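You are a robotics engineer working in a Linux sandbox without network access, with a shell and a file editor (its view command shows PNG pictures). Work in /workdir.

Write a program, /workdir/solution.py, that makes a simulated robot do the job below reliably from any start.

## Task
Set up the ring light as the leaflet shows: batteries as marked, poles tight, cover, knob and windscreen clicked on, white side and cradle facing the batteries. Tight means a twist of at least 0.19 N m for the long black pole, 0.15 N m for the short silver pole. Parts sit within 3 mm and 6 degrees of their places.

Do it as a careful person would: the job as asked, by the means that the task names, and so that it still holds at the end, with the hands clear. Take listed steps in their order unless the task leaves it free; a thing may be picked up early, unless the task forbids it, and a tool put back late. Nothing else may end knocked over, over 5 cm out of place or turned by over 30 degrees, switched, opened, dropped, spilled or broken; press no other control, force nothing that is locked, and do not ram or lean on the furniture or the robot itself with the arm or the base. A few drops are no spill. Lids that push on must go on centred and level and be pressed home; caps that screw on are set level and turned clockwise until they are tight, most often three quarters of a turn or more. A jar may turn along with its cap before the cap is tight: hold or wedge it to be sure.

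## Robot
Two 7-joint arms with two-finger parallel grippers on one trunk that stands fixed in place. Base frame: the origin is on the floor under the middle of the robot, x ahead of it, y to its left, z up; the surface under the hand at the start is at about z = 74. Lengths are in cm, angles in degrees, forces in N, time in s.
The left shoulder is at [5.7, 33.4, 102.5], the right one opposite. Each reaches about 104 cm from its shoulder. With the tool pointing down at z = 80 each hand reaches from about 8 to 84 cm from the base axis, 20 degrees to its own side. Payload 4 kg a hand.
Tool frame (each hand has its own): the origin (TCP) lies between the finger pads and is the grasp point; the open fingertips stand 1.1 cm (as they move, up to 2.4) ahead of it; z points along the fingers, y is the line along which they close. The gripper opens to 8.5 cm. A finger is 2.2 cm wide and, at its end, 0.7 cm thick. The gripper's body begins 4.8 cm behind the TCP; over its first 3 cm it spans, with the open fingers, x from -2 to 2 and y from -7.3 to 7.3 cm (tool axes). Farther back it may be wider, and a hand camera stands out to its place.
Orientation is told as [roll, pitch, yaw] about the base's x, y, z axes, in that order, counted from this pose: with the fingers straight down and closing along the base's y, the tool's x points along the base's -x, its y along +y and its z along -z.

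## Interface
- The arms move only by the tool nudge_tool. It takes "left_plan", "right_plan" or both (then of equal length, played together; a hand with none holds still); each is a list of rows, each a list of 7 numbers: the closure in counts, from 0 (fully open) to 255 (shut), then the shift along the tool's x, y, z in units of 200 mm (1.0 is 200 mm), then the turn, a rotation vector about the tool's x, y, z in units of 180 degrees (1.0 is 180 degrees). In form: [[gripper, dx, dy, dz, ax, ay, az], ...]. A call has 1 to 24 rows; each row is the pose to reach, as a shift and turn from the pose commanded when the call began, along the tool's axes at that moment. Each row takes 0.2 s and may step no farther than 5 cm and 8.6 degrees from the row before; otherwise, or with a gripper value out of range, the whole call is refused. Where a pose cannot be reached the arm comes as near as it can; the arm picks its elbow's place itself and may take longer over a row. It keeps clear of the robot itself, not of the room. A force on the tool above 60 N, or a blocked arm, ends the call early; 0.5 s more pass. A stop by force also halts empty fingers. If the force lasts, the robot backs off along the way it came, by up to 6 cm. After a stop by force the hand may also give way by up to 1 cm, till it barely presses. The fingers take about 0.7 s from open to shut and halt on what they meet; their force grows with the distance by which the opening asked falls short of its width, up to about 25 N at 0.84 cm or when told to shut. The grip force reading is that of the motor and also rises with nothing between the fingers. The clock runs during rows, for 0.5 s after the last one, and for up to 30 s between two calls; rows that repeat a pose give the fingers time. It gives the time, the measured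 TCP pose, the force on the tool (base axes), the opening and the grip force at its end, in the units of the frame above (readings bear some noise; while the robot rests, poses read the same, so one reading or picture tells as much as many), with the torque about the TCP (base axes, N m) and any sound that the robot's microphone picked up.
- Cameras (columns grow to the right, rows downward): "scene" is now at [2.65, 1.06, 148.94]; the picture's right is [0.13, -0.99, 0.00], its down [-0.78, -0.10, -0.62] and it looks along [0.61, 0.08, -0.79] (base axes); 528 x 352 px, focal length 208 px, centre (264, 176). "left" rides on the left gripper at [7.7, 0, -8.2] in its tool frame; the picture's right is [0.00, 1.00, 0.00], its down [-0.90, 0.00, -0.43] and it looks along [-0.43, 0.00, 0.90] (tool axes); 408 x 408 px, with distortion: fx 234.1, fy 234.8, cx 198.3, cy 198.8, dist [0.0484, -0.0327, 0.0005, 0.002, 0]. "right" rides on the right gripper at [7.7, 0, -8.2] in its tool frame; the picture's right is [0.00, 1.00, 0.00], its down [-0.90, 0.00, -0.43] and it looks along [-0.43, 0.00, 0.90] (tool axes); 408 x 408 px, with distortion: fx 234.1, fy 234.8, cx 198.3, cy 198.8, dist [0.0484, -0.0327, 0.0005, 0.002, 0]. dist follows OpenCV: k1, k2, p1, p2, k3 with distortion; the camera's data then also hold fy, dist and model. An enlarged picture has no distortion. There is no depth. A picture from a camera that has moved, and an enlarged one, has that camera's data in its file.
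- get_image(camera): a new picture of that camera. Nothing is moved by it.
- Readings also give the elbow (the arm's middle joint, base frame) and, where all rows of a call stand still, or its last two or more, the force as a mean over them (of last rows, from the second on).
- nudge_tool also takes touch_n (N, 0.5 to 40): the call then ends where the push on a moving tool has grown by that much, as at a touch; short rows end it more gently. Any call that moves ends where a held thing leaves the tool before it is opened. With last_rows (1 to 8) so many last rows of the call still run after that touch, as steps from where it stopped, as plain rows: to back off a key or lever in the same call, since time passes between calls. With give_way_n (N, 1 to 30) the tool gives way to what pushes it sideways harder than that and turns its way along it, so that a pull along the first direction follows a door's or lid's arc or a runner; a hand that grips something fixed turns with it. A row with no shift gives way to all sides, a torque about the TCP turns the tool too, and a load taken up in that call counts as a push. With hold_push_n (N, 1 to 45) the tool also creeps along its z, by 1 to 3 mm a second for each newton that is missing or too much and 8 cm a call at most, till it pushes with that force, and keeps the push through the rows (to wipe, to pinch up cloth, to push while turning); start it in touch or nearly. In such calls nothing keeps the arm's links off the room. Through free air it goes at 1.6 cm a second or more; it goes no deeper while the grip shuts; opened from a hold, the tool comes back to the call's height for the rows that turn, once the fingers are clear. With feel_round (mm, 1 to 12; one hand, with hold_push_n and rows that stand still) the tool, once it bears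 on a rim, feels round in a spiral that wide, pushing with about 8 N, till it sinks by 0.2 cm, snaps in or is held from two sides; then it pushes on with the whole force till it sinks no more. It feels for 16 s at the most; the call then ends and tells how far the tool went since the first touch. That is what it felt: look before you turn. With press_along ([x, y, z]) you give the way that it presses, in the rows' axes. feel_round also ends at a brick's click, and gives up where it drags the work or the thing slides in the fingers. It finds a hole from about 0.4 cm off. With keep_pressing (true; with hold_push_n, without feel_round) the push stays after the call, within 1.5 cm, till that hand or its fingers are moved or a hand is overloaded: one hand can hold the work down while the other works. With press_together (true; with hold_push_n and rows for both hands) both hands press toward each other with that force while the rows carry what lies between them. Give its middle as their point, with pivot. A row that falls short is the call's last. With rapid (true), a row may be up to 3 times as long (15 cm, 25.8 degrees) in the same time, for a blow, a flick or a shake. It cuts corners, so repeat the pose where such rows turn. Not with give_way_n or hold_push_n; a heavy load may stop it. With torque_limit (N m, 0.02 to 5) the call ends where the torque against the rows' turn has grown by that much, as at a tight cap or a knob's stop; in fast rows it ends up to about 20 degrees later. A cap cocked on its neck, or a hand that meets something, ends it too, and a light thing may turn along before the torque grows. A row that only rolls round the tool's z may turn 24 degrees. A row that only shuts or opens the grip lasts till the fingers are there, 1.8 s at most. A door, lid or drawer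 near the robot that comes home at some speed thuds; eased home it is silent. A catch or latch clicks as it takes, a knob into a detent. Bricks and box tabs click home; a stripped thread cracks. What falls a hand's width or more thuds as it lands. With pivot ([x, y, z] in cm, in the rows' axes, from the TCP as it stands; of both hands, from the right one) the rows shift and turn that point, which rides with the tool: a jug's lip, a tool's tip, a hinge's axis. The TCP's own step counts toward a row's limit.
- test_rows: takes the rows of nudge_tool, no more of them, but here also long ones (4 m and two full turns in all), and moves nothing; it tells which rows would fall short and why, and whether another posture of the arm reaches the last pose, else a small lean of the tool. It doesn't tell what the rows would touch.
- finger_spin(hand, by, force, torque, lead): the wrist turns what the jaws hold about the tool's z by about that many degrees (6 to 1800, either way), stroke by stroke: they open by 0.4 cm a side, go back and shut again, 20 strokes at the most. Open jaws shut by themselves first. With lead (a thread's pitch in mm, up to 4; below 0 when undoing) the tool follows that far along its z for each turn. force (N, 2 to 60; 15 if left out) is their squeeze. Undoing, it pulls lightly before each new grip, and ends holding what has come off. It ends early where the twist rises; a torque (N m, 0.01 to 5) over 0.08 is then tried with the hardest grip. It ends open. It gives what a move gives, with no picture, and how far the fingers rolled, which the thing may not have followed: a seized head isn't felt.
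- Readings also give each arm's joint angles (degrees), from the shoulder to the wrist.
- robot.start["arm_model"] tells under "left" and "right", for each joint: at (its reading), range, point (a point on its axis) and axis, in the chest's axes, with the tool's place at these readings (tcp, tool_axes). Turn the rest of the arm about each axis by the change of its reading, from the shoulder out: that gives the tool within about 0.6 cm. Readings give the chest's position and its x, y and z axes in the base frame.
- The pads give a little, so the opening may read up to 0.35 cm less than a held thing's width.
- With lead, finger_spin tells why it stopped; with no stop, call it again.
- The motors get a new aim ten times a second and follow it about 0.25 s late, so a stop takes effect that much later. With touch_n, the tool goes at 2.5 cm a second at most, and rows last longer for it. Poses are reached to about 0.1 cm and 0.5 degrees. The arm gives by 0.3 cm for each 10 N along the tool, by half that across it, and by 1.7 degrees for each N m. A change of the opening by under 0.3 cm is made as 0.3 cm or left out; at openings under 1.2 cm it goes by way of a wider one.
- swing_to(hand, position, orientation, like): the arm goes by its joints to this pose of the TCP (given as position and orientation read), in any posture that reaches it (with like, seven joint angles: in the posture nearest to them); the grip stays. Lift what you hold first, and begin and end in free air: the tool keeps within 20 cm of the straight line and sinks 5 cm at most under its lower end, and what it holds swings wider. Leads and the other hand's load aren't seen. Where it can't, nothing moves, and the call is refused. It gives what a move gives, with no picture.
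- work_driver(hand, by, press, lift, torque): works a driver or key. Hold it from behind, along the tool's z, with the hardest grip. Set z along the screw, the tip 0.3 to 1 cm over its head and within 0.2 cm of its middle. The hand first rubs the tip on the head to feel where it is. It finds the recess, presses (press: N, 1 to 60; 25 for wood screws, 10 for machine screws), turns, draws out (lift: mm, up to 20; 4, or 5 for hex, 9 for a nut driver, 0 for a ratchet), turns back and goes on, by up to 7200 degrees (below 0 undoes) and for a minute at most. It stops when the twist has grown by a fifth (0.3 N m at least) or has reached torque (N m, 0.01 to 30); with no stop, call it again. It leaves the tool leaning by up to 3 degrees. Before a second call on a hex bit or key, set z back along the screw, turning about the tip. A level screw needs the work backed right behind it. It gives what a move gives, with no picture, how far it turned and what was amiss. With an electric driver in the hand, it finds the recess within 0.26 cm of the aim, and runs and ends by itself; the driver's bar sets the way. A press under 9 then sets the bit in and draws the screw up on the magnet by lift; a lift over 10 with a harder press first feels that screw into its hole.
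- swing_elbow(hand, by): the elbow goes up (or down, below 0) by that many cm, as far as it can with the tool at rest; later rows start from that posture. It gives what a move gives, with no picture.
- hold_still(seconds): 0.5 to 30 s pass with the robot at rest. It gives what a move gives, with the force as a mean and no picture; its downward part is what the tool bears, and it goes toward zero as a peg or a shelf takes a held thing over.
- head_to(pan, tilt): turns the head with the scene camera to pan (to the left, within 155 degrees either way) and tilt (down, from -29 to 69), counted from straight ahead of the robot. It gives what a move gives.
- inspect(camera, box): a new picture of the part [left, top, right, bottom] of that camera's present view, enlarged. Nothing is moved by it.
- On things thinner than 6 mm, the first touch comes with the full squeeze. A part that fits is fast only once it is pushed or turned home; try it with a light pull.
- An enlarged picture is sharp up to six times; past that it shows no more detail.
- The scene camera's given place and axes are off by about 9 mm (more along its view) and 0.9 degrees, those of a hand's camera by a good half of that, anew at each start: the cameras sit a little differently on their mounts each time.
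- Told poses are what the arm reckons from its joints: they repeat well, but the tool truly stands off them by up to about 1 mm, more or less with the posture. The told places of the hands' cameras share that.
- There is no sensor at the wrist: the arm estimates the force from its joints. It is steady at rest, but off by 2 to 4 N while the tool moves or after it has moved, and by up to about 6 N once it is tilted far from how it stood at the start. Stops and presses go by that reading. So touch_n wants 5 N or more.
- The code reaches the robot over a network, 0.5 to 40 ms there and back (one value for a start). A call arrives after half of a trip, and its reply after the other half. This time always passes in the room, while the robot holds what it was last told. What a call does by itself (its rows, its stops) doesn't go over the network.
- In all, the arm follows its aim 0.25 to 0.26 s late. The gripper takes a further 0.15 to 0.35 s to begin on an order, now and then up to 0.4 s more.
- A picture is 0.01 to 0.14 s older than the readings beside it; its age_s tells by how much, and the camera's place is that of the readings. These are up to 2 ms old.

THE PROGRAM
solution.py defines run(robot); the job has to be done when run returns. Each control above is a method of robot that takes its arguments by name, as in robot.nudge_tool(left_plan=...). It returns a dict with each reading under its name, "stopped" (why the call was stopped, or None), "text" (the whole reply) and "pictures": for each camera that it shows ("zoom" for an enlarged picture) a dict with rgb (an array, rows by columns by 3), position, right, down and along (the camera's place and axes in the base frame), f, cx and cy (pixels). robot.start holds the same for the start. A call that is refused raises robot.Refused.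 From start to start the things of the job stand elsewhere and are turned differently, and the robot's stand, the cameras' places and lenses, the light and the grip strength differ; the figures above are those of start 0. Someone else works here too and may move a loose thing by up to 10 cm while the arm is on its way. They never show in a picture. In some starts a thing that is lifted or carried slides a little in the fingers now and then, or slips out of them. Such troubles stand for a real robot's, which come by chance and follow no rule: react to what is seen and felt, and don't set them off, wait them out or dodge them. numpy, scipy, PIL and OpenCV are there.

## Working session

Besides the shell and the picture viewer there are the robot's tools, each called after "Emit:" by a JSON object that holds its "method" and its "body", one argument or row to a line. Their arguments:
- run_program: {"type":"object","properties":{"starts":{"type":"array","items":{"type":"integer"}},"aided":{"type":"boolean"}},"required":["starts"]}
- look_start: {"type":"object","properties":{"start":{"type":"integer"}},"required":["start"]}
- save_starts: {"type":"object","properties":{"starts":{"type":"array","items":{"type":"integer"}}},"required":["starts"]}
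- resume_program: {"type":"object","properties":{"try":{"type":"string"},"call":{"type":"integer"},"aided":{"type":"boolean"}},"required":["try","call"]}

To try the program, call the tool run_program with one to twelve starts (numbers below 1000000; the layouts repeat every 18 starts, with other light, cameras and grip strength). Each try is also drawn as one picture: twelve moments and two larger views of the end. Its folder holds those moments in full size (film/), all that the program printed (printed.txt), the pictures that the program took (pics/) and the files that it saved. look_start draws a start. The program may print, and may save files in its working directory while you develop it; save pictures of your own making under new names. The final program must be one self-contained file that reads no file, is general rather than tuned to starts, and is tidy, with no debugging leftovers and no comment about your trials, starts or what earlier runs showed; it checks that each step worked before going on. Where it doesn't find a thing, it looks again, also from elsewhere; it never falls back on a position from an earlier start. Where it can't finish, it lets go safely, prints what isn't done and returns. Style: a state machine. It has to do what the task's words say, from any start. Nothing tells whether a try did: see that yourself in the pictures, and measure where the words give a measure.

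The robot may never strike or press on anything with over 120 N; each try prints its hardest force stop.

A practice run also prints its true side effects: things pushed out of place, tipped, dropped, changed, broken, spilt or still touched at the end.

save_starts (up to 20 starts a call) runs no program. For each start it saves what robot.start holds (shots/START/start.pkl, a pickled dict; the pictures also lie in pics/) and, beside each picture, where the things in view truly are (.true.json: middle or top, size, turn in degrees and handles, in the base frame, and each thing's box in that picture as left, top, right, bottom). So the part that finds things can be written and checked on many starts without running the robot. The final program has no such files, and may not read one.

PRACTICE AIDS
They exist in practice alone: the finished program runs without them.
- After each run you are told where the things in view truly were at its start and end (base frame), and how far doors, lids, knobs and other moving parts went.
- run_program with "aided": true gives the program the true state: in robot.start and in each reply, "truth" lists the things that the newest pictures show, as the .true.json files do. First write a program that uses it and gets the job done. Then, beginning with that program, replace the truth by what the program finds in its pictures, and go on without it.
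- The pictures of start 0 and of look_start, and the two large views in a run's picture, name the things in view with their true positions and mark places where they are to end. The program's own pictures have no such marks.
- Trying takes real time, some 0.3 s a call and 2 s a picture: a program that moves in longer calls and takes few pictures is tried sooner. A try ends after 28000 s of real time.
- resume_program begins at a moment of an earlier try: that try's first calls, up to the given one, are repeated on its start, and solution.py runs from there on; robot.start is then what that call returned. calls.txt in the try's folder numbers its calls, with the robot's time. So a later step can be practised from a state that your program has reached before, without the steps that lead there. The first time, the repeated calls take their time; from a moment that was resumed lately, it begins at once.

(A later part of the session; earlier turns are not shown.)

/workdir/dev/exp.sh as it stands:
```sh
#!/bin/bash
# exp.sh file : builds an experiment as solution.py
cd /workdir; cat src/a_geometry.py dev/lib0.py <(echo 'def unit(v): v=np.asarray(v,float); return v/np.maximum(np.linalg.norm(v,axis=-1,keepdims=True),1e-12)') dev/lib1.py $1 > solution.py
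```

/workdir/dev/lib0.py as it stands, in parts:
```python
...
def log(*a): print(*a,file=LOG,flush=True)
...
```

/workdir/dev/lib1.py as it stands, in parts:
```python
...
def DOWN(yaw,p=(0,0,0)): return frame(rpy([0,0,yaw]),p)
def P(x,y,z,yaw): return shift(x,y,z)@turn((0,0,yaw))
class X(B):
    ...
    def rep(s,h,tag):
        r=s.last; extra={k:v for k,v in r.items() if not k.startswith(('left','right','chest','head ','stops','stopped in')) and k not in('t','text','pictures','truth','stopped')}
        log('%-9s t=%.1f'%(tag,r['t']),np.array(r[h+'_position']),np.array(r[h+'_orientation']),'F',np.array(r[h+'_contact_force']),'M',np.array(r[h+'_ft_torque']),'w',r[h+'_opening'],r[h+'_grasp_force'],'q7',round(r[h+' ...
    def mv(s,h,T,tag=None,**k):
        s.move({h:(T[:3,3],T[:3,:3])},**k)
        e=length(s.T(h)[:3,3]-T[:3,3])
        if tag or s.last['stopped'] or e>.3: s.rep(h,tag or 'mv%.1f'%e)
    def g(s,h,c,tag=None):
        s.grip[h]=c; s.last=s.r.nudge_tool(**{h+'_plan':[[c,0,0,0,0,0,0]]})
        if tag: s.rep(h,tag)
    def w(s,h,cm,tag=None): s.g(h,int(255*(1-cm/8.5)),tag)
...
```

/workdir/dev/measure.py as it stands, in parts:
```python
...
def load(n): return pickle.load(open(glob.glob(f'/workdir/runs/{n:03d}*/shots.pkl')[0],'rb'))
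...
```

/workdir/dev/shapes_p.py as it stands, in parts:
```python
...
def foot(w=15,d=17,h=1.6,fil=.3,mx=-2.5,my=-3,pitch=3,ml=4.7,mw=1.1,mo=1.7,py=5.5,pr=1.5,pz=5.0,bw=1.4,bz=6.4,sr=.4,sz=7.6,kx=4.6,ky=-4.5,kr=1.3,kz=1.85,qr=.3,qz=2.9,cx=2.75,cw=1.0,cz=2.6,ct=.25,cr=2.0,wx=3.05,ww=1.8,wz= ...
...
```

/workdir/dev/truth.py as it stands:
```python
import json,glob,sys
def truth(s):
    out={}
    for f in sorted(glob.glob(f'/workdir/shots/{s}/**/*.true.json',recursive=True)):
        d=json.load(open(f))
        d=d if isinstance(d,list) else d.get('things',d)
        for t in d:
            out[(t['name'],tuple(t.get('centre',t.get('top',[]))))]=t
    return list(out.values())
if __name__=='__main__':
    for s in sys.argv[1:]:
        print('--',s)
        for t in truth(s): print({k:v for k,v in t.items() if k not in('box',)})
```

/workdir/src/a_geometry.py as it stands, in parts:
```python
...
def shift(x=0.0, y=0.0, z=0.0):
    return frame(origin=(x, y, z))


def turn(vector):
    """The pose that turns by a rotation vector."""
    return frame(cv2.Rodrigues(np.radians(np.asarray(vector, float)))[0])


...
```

```bash
cd /workdir
python - <<'E'
import sys; sys.path.insert(0,'dev')
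from truth import truth
import numpy as np
for s in range(18):
    T=truth(s); f=[t for t in T if t['name']=='ring light foot']
    if not f: print(s,'no foot'); continue
    f=f[0]; a=np.radians(f['yaw']); c=np.array(f['centre'][:2]); p=c+5.5*np.array([-np.sin(a),np.cos(a)])
    out=[]
    for t in T:
        if 'board' in t['name'] or 'foot' in t['name'] or 'shelf' in t['name'] or 'tube' in t['name'] or 'panel' in t['name']: continue
        q=np.array(t['centre'][:2]); d=min(np.linalg.norm(q-[6,33]),np.linalg.norm(q-[6,-33]))
        if d>69: out.append('%s %.0f t%d'%(t['name'].split()[-2 if 'pole' in t['name'] else -1],d,t['tilt']))
    print(s,c,f['yaw'],'post',p.round(1),'L %.1f R %.1f'%(np.linalg.norm(p-[6,33]),np.linalg.norm(p-[6,-33])),len(T),out)
E
cat > dev/e6.py <<'E'
def run(robot):
    b=X(robot); F=P(63.5,-3,74,-90); L='left';R='right'
    log(robot.start['text'].split('head pan')[1])
    b.grip[R]=130; T=b.T(R); b.mv(R,T@turn((0,0,-100))); b.g(R,255,'grip')
    for i in range(14):
        b.last=robot.nudge_tool(right_plan=[[255,0,0,0,0,0,(1 if i<4 else 3)/180]]*2); b.rep(R,'roll'); b.truth('pole','foot') if i%3==1 else 0
    b.w(R,4,'open'); b.g(R,255,'grip'); T=b.T(R)
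    b.mv(R,shift(z=2.5)@T,'lift'); b.last=robot.hold_still(seconds=1); b.rep(R,'hold'); b.truth('foot')
    b.mv(R,shift(x=-9,z=2.5)@T,'carry');b.mv(R,shift(x=-9)@T,'down'); b.w(R,4.5); b.mv(R,shift(x=-9,z=10)@T,'up'); b.truth('foot')
E
dev/exp.sh dev/e6.py
```

```text
0 [58.5  7. ] -90.0 post [64.  7.] L 63.6 R 70.5 15 []
1 [58.5  2. ] -90.0 post [64.  2.] L 65.8 R 67.7 15 []
2 [58.5  7. ] -90.0 post [64.  7.] L 63.6 R 70.5 15 []
3 [63.5 -3. ] -90.0 post [69. -3.] L 72.6 R 69.8 16 []
4 [58.5 -3. ] -90.0 post [64. -3.] L 68.3 R 65.3 15 []
5 [63.5 12. ] -90.0 post [69. 12.] L 66.4 R 77.4 15 ['microphone 70 t0', 'windscreen 72 t90']
6 [67.2 12.4] -74.0 post [72.5 13.9] L 69.2 R 81.4 15 ['silver 74 t90']
7 [58.5 -8. ] -90.0 post [64. -8.] L 71.0 R 63.2 15 []
8 [65.6  5.4] 89.0 post [60.1  5.5] L 60.7 R 66.4 15 ['crossbar 70 t0', 'microphone 77 t90']
9 [54.1  1.9] 179.0 post [54.  -3.6] L 60.4 R 56.3 15 ['microphone 71 t0', 'cover 69 t8']
10 [54.5  1.9] 99.0 post [49.1  1. ] L 53.6 R 54.9 15 []
11 [64.7  2.8] 1.0 post [64.6  8.3] L 63.6 R 71.7 13 ['crossbar 72 t0', 'ring 71 t0', 'microphone 73 t90']
12 [63.5 12. ] -90.0 post [69. 12.] L 66.4 R 77.4 14 ['windscreen 73 t90']
13 [68.5 -3. ] -90.0 post [74. -3.] L 76.9 R 74.3 15 ['crossbar 70 t0']
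14 [63.5 12. ] -90.0 post [69. 12.] L 66.4 R 77.4 15 ['microphone 69 t0']
15 [58.5  7. ] -90.0 post [64.  7.] L 63.6 R 70.5 15 []
16 [68.5 -3. ] -90.0 post [74. -3.] L 76.9 R 74.3 15 ['microphone 75 t90', 'battery 73 t144']
17 [68.5  7. ] -90.0 post [74.  7.] L 72.8 R 78.9 15 ['battery 73 t162', 'black 78 t90', 'silver 75 t90']
```

Emit:
{"method": "resume_program", "body": {
  "try": "012_start3",
  "call": 205,
  "aided": true
}}

```text
start 3: the program ran to its end; ended at 484 s after 31 calls; force stops 0; side effects: none; picture: runs/014_start3/film.png
truly, at the start (base frame, cm): ring light foot middle [63.5, -3.0, 77.8], turned -90.0 degrees; crossbar middle [69.8, 22.6, 76.3], turned -86.0 degrees; small light ring middle [68.6, -30.4, 84.4], turned -81.0 degrees; phone cradle middle [57.6, -36.7, 79.6], turned -81.0 degrees; microphone middle [62.9, -17.5, 79.3], turned 156.0 degrees; battery middle [63.8, 23.2, 75.8], turned 78.0 degrees; battery middle [49.7, 32.0, 74.7], turned 108.0 degrees; battery middle [54.5, 22.1, 75.8], turned -165.0 degrees; battery cover middle [60.2, 13.8, 76.7], turned -55.0 degrees; dimmer knob middle [57.2, 36.0, 75.4], turned -114.0 degrees; long black pole middle [50.0, -19.6, 79.3], turned 13.0 degrees; short silver pole middle [56.5, -20.3, 78.6], turned 40.0 degrees; foam windscreen middle [63.8, -40.5, 77.0], turned -89.0 degrees; battery parts board middle [63.3, 22.2, 74.9], turned -86.0 degrees; ring parts board middle [61.7, -28.4, 75.5], turned -81.0 degrees; side panel tube middle [76.2, 47.7, 74.5], turned -85.0 degrees
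truly, at the end (base frame, cm): ring light foot middle [59.3, -1.0, 78.2], turned -155.0 degrees; crossbar middle [61.6, -6.0, 79.9], turned -155.0 degrees; small light ring middle [68.6, -30.4, 84.4], turned -81.0 degrees; phone cradle middle [57.6, -36.7, 79.6], turned -81.0 degrees; microphone middle [62.9, -17.5, 79.3], turned 156.0 degrees; battery middle [54.2, 21.9, 75.8], turned -165.0 degrees; battery cover middle [60.3, 2.8, 77.9], turned -155.0 degrees; dimmer knob middle [53.3, 1.3, 77.5], turned 94.0 degrees; long black pole middle [61.8, -6.3, 84.5], turned 24.0 degrees; short silver pole middle [61.9, -6.6, 90.9], turned -139.0 degrees; foam windscreen middle [63.8, -40.5, 77.0], turned -89.0 degrees; battery parts board middle [63.1, 22.3, 74.9], turned -86.0 degrees; A-marked shoe rack shelf middle [91.5, 5.5, 75.9], turned 5.0 degrees; ring parts board middle [61.7, -28.4, 75.5], turned -81.0 degrees; side panel tube middle [76.2, 47.7, 74.5], turned -85.0 degrees; side panel tube middle [78.0, 50.3, 74.6], turned -89.0 degrees
```

```bash
cd /workdir && cat runs/014*/log.txt | cut -c1-200
```

```text
, tilt: [1.9, 50.6]
fingers rolled: 920.0
strokes: 6
grip      t=461.3 [69.02 -2.99 90.64] [  0.1  -0.4 150.1] F [ 0.9 -2.4  0.9] M [ 0.17  0.33 -0.12] w 2.48 42.2 q7 -55  
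roll      t=462.2 [69.02 -2.99 90.64] [  0.1  -0.4 149.1] F [ 2.1 -2.7  1.7] M [ 0.24  0.43 -0.15] w 2.48 42.1 q7 -56  
roll      t=463.1 [69.02 -2.99 90.64] [  0.1  -0.4 148.1] F [ 1.6 -1.5  2.7] M [ 0.05  0.33 -0.14] w 2.48 41.8 q7 -57  
   truth ring light foot [63.5, -3.0, 77.8] -90.0 0 {}
   truth long black pole [69.0, -3.0, 84.4] 89.0 0 {}
   truth short silver pole [69.0, -3.0, 90.8] -93.0 0 {}
roll      t=464.0 [69.02 -2.99 90.64] [  0.1  -0.4 147.2] F [ 2.2 -1.1  3. ] M [-0.03  0.43 -0.06] w 2.48 41.8 q7 -58  
roll      t=464.9 [69.02 -2.99 90.64] [  0.1  -0.4 146.2] F [ 2.2 -0.6  2.8] M [-0.11  0.37 -0.04] w 2.48 41.9 q7 -59  
roll      t=465.9 [69.02 -2.99 90.63] [  0.1  -0.4 143.1] F [ 1.3 -1.4  3.3] M [0.06 0.24 0.04] w 2.48 41.7 q7 -62  
   truth ring light foot [63.5, -3.0, 77.8] -90.0 0 {}
   truth long black pole [69.0, -3.0, 84.4] 89.0 0 {}
   truth short silver pole [69.0, -3.0, 90.8] -98.0 0 {}
roll      t=466.8 [69.02 -2.99 90.63] [  0.1  -0.3 140.2] F [ 1.3 -1.9  3.3] M [0.18 0.19 0.08] w 2.48 41.4 q7 -65  
roll      t=467.7 [69.02 -2.99 90.63] [  0.1  -0.3 137. ] F [ 1.2 -1.6  3.1] M [0.1  0.1  0.12] w 2.48 41.9 q7 -68  
roll      t=468.6 [69.02 -2.99 90.63] [  0.2  -0.3 134. ] F [ 2.1 -1.8  3. ] M [0.13 0.21 0.16] w 2.48 41.4 q7 -71  
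   truth ring light foot [63.5, -3.0, 77.8] -90.0 0 {}
   truth long black pole [69.0, -3.0, 84.4] 89.0 0 {}
   truth short silver pole [69.0, -3.0, 90.8] -107.0 0 {}
roll      t=469.5 [69.02 -3.   90.63] [  0.2  -0.3 131.4] F [ 3.  -1.1  2.8] M [0.11 0.3  0.05] w 2.48 41.7 q7 -73  
roll      t=470.4 [69.02 -3.   90.63] [  0.2  -0.3 128.2] F [ 1.9 -0.4  2.7] M [-0.07  0.36  0.03] w 2.48 41.7 q7 -76  
roll      t=471.3 [69.02 -3.   90.62] [  0.2  -0.3 125.1] F [1.6 0.6 4.1] M [-0.25  0.34  0.12] w 2.48 41.8 q7 -79  
   truth ring light foot [63.5, -3.0, 77.8] -90.0 0 {}
   truth long black pole [69.0, -3.0, 84.4] 89.0 0 {}
   truth short silver pole [69.0, -3.0, 90.7] -116.0 0 {}
roll      t=472.2 [69.02 -3.   90.62] [  0.2  -0.3 122.4] F [1.6 0.  3.6] M [-0.14  0.42  0.02] w 2.48 41.6 q7 -82  
roll      t=473.1 [69.02 -3.   90.62] [  0.2  -0.3 119.2] F [1.7 0.4 4. ] M [-0.22  0.4   0.1 ] w 2.48 42.0 q7 -85  
roll      t=474.0 [69.02 -3.   90.62] [  0.2  -0.3 116.3] F [ 1.5 -0.3  1.6] M [-0.13  0.38 -0.04] w 2.48 41.8 q7 -88  
   truth ring light foot [63.5, -3.0, 77.8] -90.0 0 {}
   truth long black pole [69.0, -3.0, 84.4] 89.0 0 {}
   truth short silver pole [69.0, -3.0, 90.7] -125.0 0 {}
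open      t=475.2 [69.02 -3.   90.6 ] [  0.2  -0.3 116.3] F [ 1.  -0.6  1.1] M [-0.19  0.39 -0.06] w 3.96 0.0 q7 -88  
grip      t=476.3 [69.04 -3.03 90.52] [  0.4  -0.3 116.3] F [-0.7 -2.1  1.3] M [-0.16  0.37 -0.19] w 2.48 42.1 q7 -88  
lift      t=477.0 [69.09 -3.02 90.54] [  1.1  -0.2 116.3] F [-0.6 -2.2 -9. ] M [ 0.09 -0.27 -0.19] w 2.52 42.2 q7 -88  
hold      t=478.5 [69.12 -3.07 90.52] [  1.1  -0.2 116.3] F [ 0.  -2.1 -9. ] M [ 0.06 -0.3  -0.19] w 2.52 41.7 q7 -88  
   truth ring light foot [63.5, -3.1, 77.8] -90.0 0 {}
carry     t=479.8 [60.01 -2.81 95.65] [ -1.4  -0.2 116.3] F [  2.   -0.3 -10.5] M [-0.11 -0.33  0.01] w 2.48 41.0 q7 -91  
down      t=480.8 [60.77 -4.77 92.4 ] [  0.4   0.3 115.3] F [  0.5 -23.2  16.3] M [-0.09  0.06  0.05] w 2.44 41.5 q7 -90  
up        t=484.1 [59.2  -1.54 98.34] [  1.1  -1.3 117.3] F [ 1.  -0.5  0.9] M [-0.16  0.34  0.05] w 4.52 0.0 q7 -91  
   truth ring light foot [59.3, -1.0, 78.2] -155.0 3 {}
```

```bash
cd /workdir && cat > dev/e7.py <<'E'
def run(robot):
    b=X(robot); F=P(63.5,-3,74,-90); L='left';R='right'
    def tr():
        r=robot.get_image(camera='left'); log('   ',[(t['name'][-10:],t['centre'],t['yaw']) for t in r['truth'] if 'pole' in t['name'] or 'foot' in t['name']])
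    for tq in(.05,.12,.2,.3,.4,.55,.8,1.2):
        b.last=robot.finger_spin(hand=R,by=360,force=15,torque=tq,lead=1.25); b.rep(R,'spin%.2f'%tq); log('   ',b.last['text'].split('strokes')[1][3:].strip()); tr()
    b.grip[R]=130; T=b.T(R); b.mv(R,DOWN(200,[69,-3,90.5])); b.g(R,255,'grip')
    for i in range(10):
        b.last=robot.nudge_tool(right_plan=[[255,0,0,0,0,0,(1 if i<4 else 2)/180]]*2); b.rep(R,'roll'); tr() if i%3==0 else 0
E
dev/exp.sh dev/e7.py
```

```text
(no output)
```

Emit:
{"method": "resume_program", "body": {
  "try": "012_start3",
  "call": 205,
  "aided": true
}}

```text
start 3: the program ran to its end; ended at 593 s after 32 calls; force stops 0; side effects: light pole high is still touched; picture: runs/015_start3/film.png
truly, at the start (base frame, cm): ring light foot middle [63.5, -3.0, 77.8], turned -90.0 degrees; crossbar middle [69.8, 22.6, 76.3], turned -86.0 degrees; small light ring middle [68.6, -30.4, 84.4], turned -81.0 degrees; phone cradle middle [57.6, -36.7, 79.6], turned -81.0 degrees; microphone middle [62.9, -17.5, 79.3], turned 156.0 degrees; battery middle [63.8, 23.2, 75.8], turned 78.0 degrees; battery middle [49.7, 32.0, 74.7], turned 108.0 degrees; battery middle [54.5, 22.1, 75.8], turned -165.0 degrees; battery cover middle [60.2, 13.8, 76.7], turned -55.0 degrees; dimmer knob middle [57.2, 36.0, 75.4], turned -114.0 degrees; long black pole middle [50.0, -19.6, 79.3], turned 13.0 degrees; short silver pole middle [56.5, -20.3, 78.6], turned 40.0 degrees; foam windscreen middle [63.8, -40.5, 77.0], turned -89.0 degrees; battery parts board middle [63.3, 22.2, 74.9], turned -86.0 degrees; ring parts board middle [61.7, -28.4, 75.5], turned -81.0 degrees; side panel tube middle [76.2, 47.7, 74.5], turned -85.0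 degrees
truly, at the end (base frame, cm): ring light foot middle [63.9, -3.3, 77.8], turned -93.0 degrees; crossbar middle [69.4, -3.6, 79.8], turned -94.0 degrees; small light ring middle [68.6, -30.4, 84.4], turned -81.0 degrees; phone cradle middle [57.6, -36.7, 79.6], turned -81.0 degrees; microphone middle [62.9, -17.5, 79.3], turned 156.0 degrees; battery middle [54.2, 21.8, 75.8], turned -165.0 degrees; battery cover middle [61.0, -0.6, 77.2], turned -93.0 degrees; dimmer knob middle [59.2, -7.6, 76.8], turned 157.0 degrees; long black pole middle [69.4, -3.6, 84.4], turned 73.0 degrees; short silver pole middle [69.4, -3.6, 90.7], turned 95.0 degrees; foam windscreen middle [63.8, -40.5, 77.0], turned -89.0 degrees; battery parts board middle [63.1, 22.2, 74.9], turned -86.0 degrees; A-marked shoe rack shelf middle [91.5, 5.5, 75.9], turned 5.0 degrees; ring parts board middle [61.7, -28.4, 75.5], turned -81.0 degrees; side panel tube middle [76.2, 47.7, 74.5], turned -85.0 degrees; side panel tube middle [78.0, 50.3, 74.6], turned -89.0 degrees
```

```bash
cd /workdir && cat runs/015*/log.txt | cut -c1-260
```

```text
spin0.05  t=483.5 [69.01 -3.02 90.53] [  0.   -0.7 153.4] F [ 1.9 -2.7  0. ] M [ 0.2   0.41 -0.06] w 3.84 0.1 q7 -51 {'fingers rolled': 119.0, 'strokes': 3} the twist at the wrist rose to the torque asked for
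    stopped: the twist at the wrist rose to the torque asked for
    [('light foot', [63.5, -3.0, 77.8], -90.0), ('black pole', [69.0, -3.0, 84.4], 89.0), ('ilver pole', [69.0, -3.0, 90.7], 132.0)]
spin0.12  t=495.2 [69.01 -3.02 90.53] [  0.   -0.7 148.2] F [ 0.9 -1.7 -0.4] M [0.16 0.19 0.12] w 3.72 0.0 q7 -56 {'fingers rolled': 2.0, 'strokes': 2} the twist at the wrist rose to the torque asked for
    stopped: the twist at the wrist rose to the torque asked for
    [('light foot', [63.5, -3.0, 77.8], -90.0), ('black pole', [69.0, -3.0, 84.4], 89.0), ('ilver pole', [69.0, -3.0, 90.7], 126.0)]
spin0.20  t=507.4 [69.   -3.02 90.54] [  0.   -0.7 141.7] F [ 2.4 -0.9  0.7] M [ 0.05  0.32 -0.07] w 3.72 0.0 q7 -63 {'fingers rolled': 1.0, 'strokes': 2} the twist at the wrist rose to the torque asked for
    stopped: the twist at the wrist rose to the torque asked for
    [('light foot', [63.5, -3.0, 77.8], -90.0), ('black pole', [69.0, -3.0, 84.4], 90.0), ('ilver pole', [69.0, -3.0, 90.7], 118.0)]
spin0.30  t=519.4 [68.99 -3.   90.55] [  0.   -0.7 131.1] F [ 1.7 -1.1  0. ] M [ 0.03  0.42 -0.03] w 3.72 0.0 q7 -73 {'fingers rolled': 2.0, 'strokes': 2} the twist at the wrist rose to the torque asked for
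    stopped: the twist at the wrist rose to the torque asked for
    [('light foot', [63.5, -3.0, 77.8], -90.0), ('black pole', [69.0, -3.0, 84.4], 85.0), ('ilver pole', [69.0, -3.0, 90.7], 109.0)]
spin0.40  t=531.2 [68.97 -2.96 90.54] [  0.   -0.8 124. ] F [ 1.2 -2.5  0.4] M [0.27 0.44 0.06] w 3.64 0.1 q7 -80 {'fingers rolled': 2.0, 'strokes': 2} the twist at the wrist rose to the torque asked for
    stopped: the twist at the wrist rose to the torque asked for
    [('light foot', [63.5, -3.0, 77.8], -90.0), ('black pole', [69.0, -3.0, 84.4], 80.0), ('ilver pole', [69.0, -3.0, 90.7], 104.0)]
spin0.55  t=542.7 [68.97 -2.94 90.56] [ -0.1  -0.7 120. ] F [ 1.2 -1.7  0.8] M [0.05 0.23 0.03] w 3.72 0.1 q7 -84 {'fingers rolled': 1.0, 'strokes': 2} the twist at the wrist rose to the torque asked for
    stopped: the twist at the wrist rose to the torque asked for
    [('light foot', [63.5, -3.0, 77.8], -90.0), ('black pole', [69.0, -3.0, 84.4], 79.0), ('ilver pole', [69.0, -3.0, 90.7], 100.0)]
spin0.80  t=577.9 [68.01 -1.53 90.58] [  0.1  -1.3 127.1] F [0.6 0.3 0.8] M [-0.08  0.26  0.  ] w 0.0 33.4 q7 -78 {'fingers rolled': 189.0, 'strokes': 2} the grip shut on nothing
    stopped: the grip shut on nothing
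    [('light foot', [63.8, -3.2, 77.8], -94.0), ('black pole', [69.3, -3.6, 84.4], 74.0), ('ilver pole', [69.3, -3.6, 90.7], 98.0)]
spin1.20  t=579.9 [67.99 -1.53 90.56] [  0.1  -1.3 127.1] F [0.7 0.1 0.8] M [-0.08  0.24 -0.02] w 0.0 34.4 q7 -78 {'fingers rolled': 0.0, 'strokes': 0} the jaws are shut, and hold nothing
    stopped: the jaws are shut, and hold nothing
    [('light foot', [63.8, -3.2, 77.8], -94.0), ('black pole', [69.3, -3.6, 84.4], 74.0), ('ilver pole', [69.3, -3.6, 90.7], 98.0)]
grip      t=583.5 [69.19 -3.63 90.6 ] [   0.4   -0.1 -160.1] F [ 2.1 -6.3  1.3] M [-0.11  0.11  0.01] w 2.56 41.7 q7 -5  
roll      t=584.4 [69.19 -3.63 90.6 ] [   0.4    0.1 -160.7] F [ 2.7 -6.2  1.7] M [-0.12  0.14  0.24] w 2.56 41.7 q7 -6  
    [('light foot', [63.9, -3.3, 77.8], -93.0), ('black pole', [69.4, -3.6, 84.4], 74.0), ('ilver pole', [69.4, -3.6, 90.7], 98.0)]
roll      t=585.3 [69.19 -3.63 90.6 ] [   0.4    0.  -161.8] F [ 2.4 -6.4  1.6] M [-0.14  0.18  0.13] w 2.56 41.9 q7 -7  
roll      t=586.2 [69.18 -3.62 90.6 ] [   0.4    0.1 -162.7] F [ 2.2 -5.3  1.6] M [-0.39  0.16  0.07] w 2.56 42.1 q7 -8  
roll      t=587.1 [69.19 -3.62 90.6 ] [   0.4    0.1 -163.5] F [ 2.  -6.   0.8] M [-0.3   0.14  0.19] w 2.56 42.1 q7 -9  
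    [('light foot', [63.9, -3.3, 77.8], -93.0), ('black pole', [69.4, -3.6, 84.4], 74.0), ('ilver pole', [69.4, -3.6, 90.7], 95.0)]
roll      t=588.0 [69.21 -3.6  90.6 ] [   0.5    0.3 -165.5] F [ 3.3 -6.4  0.8] M [-0.22  0.1   0.31] w 2.56 41.7 q7 -11  
roll      t=589.0 [69.24 -3.59 90.6 ] [   0.4    0.3 -167.4] F [ 5.2 -6.2  0. ] M [-0.23  0.24  0.37] w 2.56 41.5 q7 -12  
roll      t=589.9 [69.24 -3.59 90.6 ] [   0.4    0.1 -169.5] F [ 4.8 -7.2  2.1] M [-0.12  0.25  0.37] w 2.6 41.9 q7 -14  
    [('light foot', [63.9, -3.3, 77.8], -93.0), ('black pole', [69.4, -3.6, 84.4], 74.0), ('ilver pole', [69.4, -3.6, 90.7], 95.0)]
roll      t=590.8 [69.23 -3.59 90.6 ] [   0.3    0.1 -171.6] F [ 5.1 -7.1  1.1] M [-0.11  0.16  0.26] w 2.6 41.7 q7 -16  
roll      t=591.7 [69.22 -3.58 90.59] [   0.3    0.1 -173.7] F [ 2.6 -7.8  1.4] M [-0.05  0.13  0.25] w 2.6 42.0 q7 -18  
roll      t=592.6 [69.28 -3.58 90.6 ] [   0.3    0.3 -175.5] F [ 4.2 -8.   1.2] M [0.01 0.19 0.14] w 2.6 41.8 q7 -20  
    [('light foot', [63.9, -3.3, 77.8], -93.0), ('black pole', [69.4, -3.6, 84.4], 73.0), ('ilver pole', [69.4, -3.6, 90.7], 95.0)]
```

```bash
cd /workdir
python - <<'E'
import pickle
for s in (0,3,5,7):
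    d=pickle.load(open(f'/workdir/shots/{s}/start.pkl','rb'))
    print(s,list(d.keys()) if s==0 else '',d['chest position'],d['head pan, tilt'], d['left_position'],d['right_position'])
d=pickle.load(open(f'/workdir/shots/0/start.pkl','rb'))
print(d['arm_model']['left']); print(d['text'][-600:])
E
```

```text
0 ['stopped', 'text', 't', 'left_position', 'left_orientation', 'left_contact_force', 'left_ft_torque', 'left_opening', 'left_grasp_force', 'left_joint angles', 'left_elbow', 'right_position', 'right_orientation', 'right_contact_force', 'right_ft_torque', 'right_opening', 'right_grasp_force', 'right_joint angles', 'right_elbow', 'chest position', 'chest axes', 'head pan, tilt', 'pictures', 'arm_model'] [0.01, -0.01, 102.47] [7.3, 51.9] [45.9, 29.05, 106.56] [44.14, -12.91, 106.55]
3  [-0.01, 0.02, 102.49] [1.9, 50.6] [49.04, 23.44, 99.44] [47.0, -27.3, 108.08]
5  [0.01, -0.02, 102.48] [9.2, 50.7] [50.71, 36.87, 103.53] [52.54, -13.83, 99.28]
7  [-0.01, -0.0, 102.46] [-7.7, 49.8] [42.58, 17.38, 106.58] [47.62, -26.25, 101.96]
{'at': [-40.54, 26.51, -70.55, 86.93, 24.97, 84.12, 149.38], 'range': [[-175.0, 175.0], [-126.0, 126.0], [-175.0, 175.0], [2.0, 145.0], [-175.0, 175.0], [-117.0, 117.0], [-175.0, 175.0]], 'point': [[6.0, 33.0, -12.84], [5.65, 33.41, 0.0], [12.37, 40.0, 18.83], [19.24, 45.59, 37.92], [36.82, 34.52, 36.09], [45.88, 29.14, 35.03], [45.89, 29.09, 18.28]], 'axis': [[0.0, 0.0, -1.0], [-0.65, 0.76, 0.0], [0.3393, 0.2902, 0.8948], [0.4247, 0.8015, -0.4209], [0.8563, -0.5066, -0.1005], [0.5091, 0.8607, -0.0011], [0.0011, -0.0019, -1.0]], 'slides': [False, False, False, False, False, False, False], 'tcp': [45.9, 29.07, 4.08], 'tool_axes': [[-1.0, -0.0004, -0.0011], [-0.0004, 1.0, -0.0019], [0.0011, -0.0019, -1.0]]}

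left_ft_torque: [0.0, 0.0, 0.0]
left_opening: 8.52
left_grasp_force: 0.1
left_joint angles: [-40.5, 26.5, -70.5, 86.9, 25.0, 84.1, 149.4]
left_elbow: [19.28, 45.6, 140.39]
right_position: [44.14, -12.91, 106.55]
right_orientation: [0.1, -0.1, -0.1]
right_contact_force: [0.0, 0.0, 0.0]
right_ft_torque: [0.0, 0.0, 0.0]
right_opening: 8.52
right_grasp_force: 0.1
right_joint angles: [1.2, 20.8, -38.5, 82.0, 12.9, 81.5, 140.2]
right_elbow: [20.59, -33.39, 141.92]
chest position: [0.01, -0.01, 102.47]
chest axes: [[1.0, -0.0002, 0.0], [0.0002, 1.0, 0.0], [0.0, 0.0, 1.0]]
head pan, tilt: [7.3, 51.9]
```

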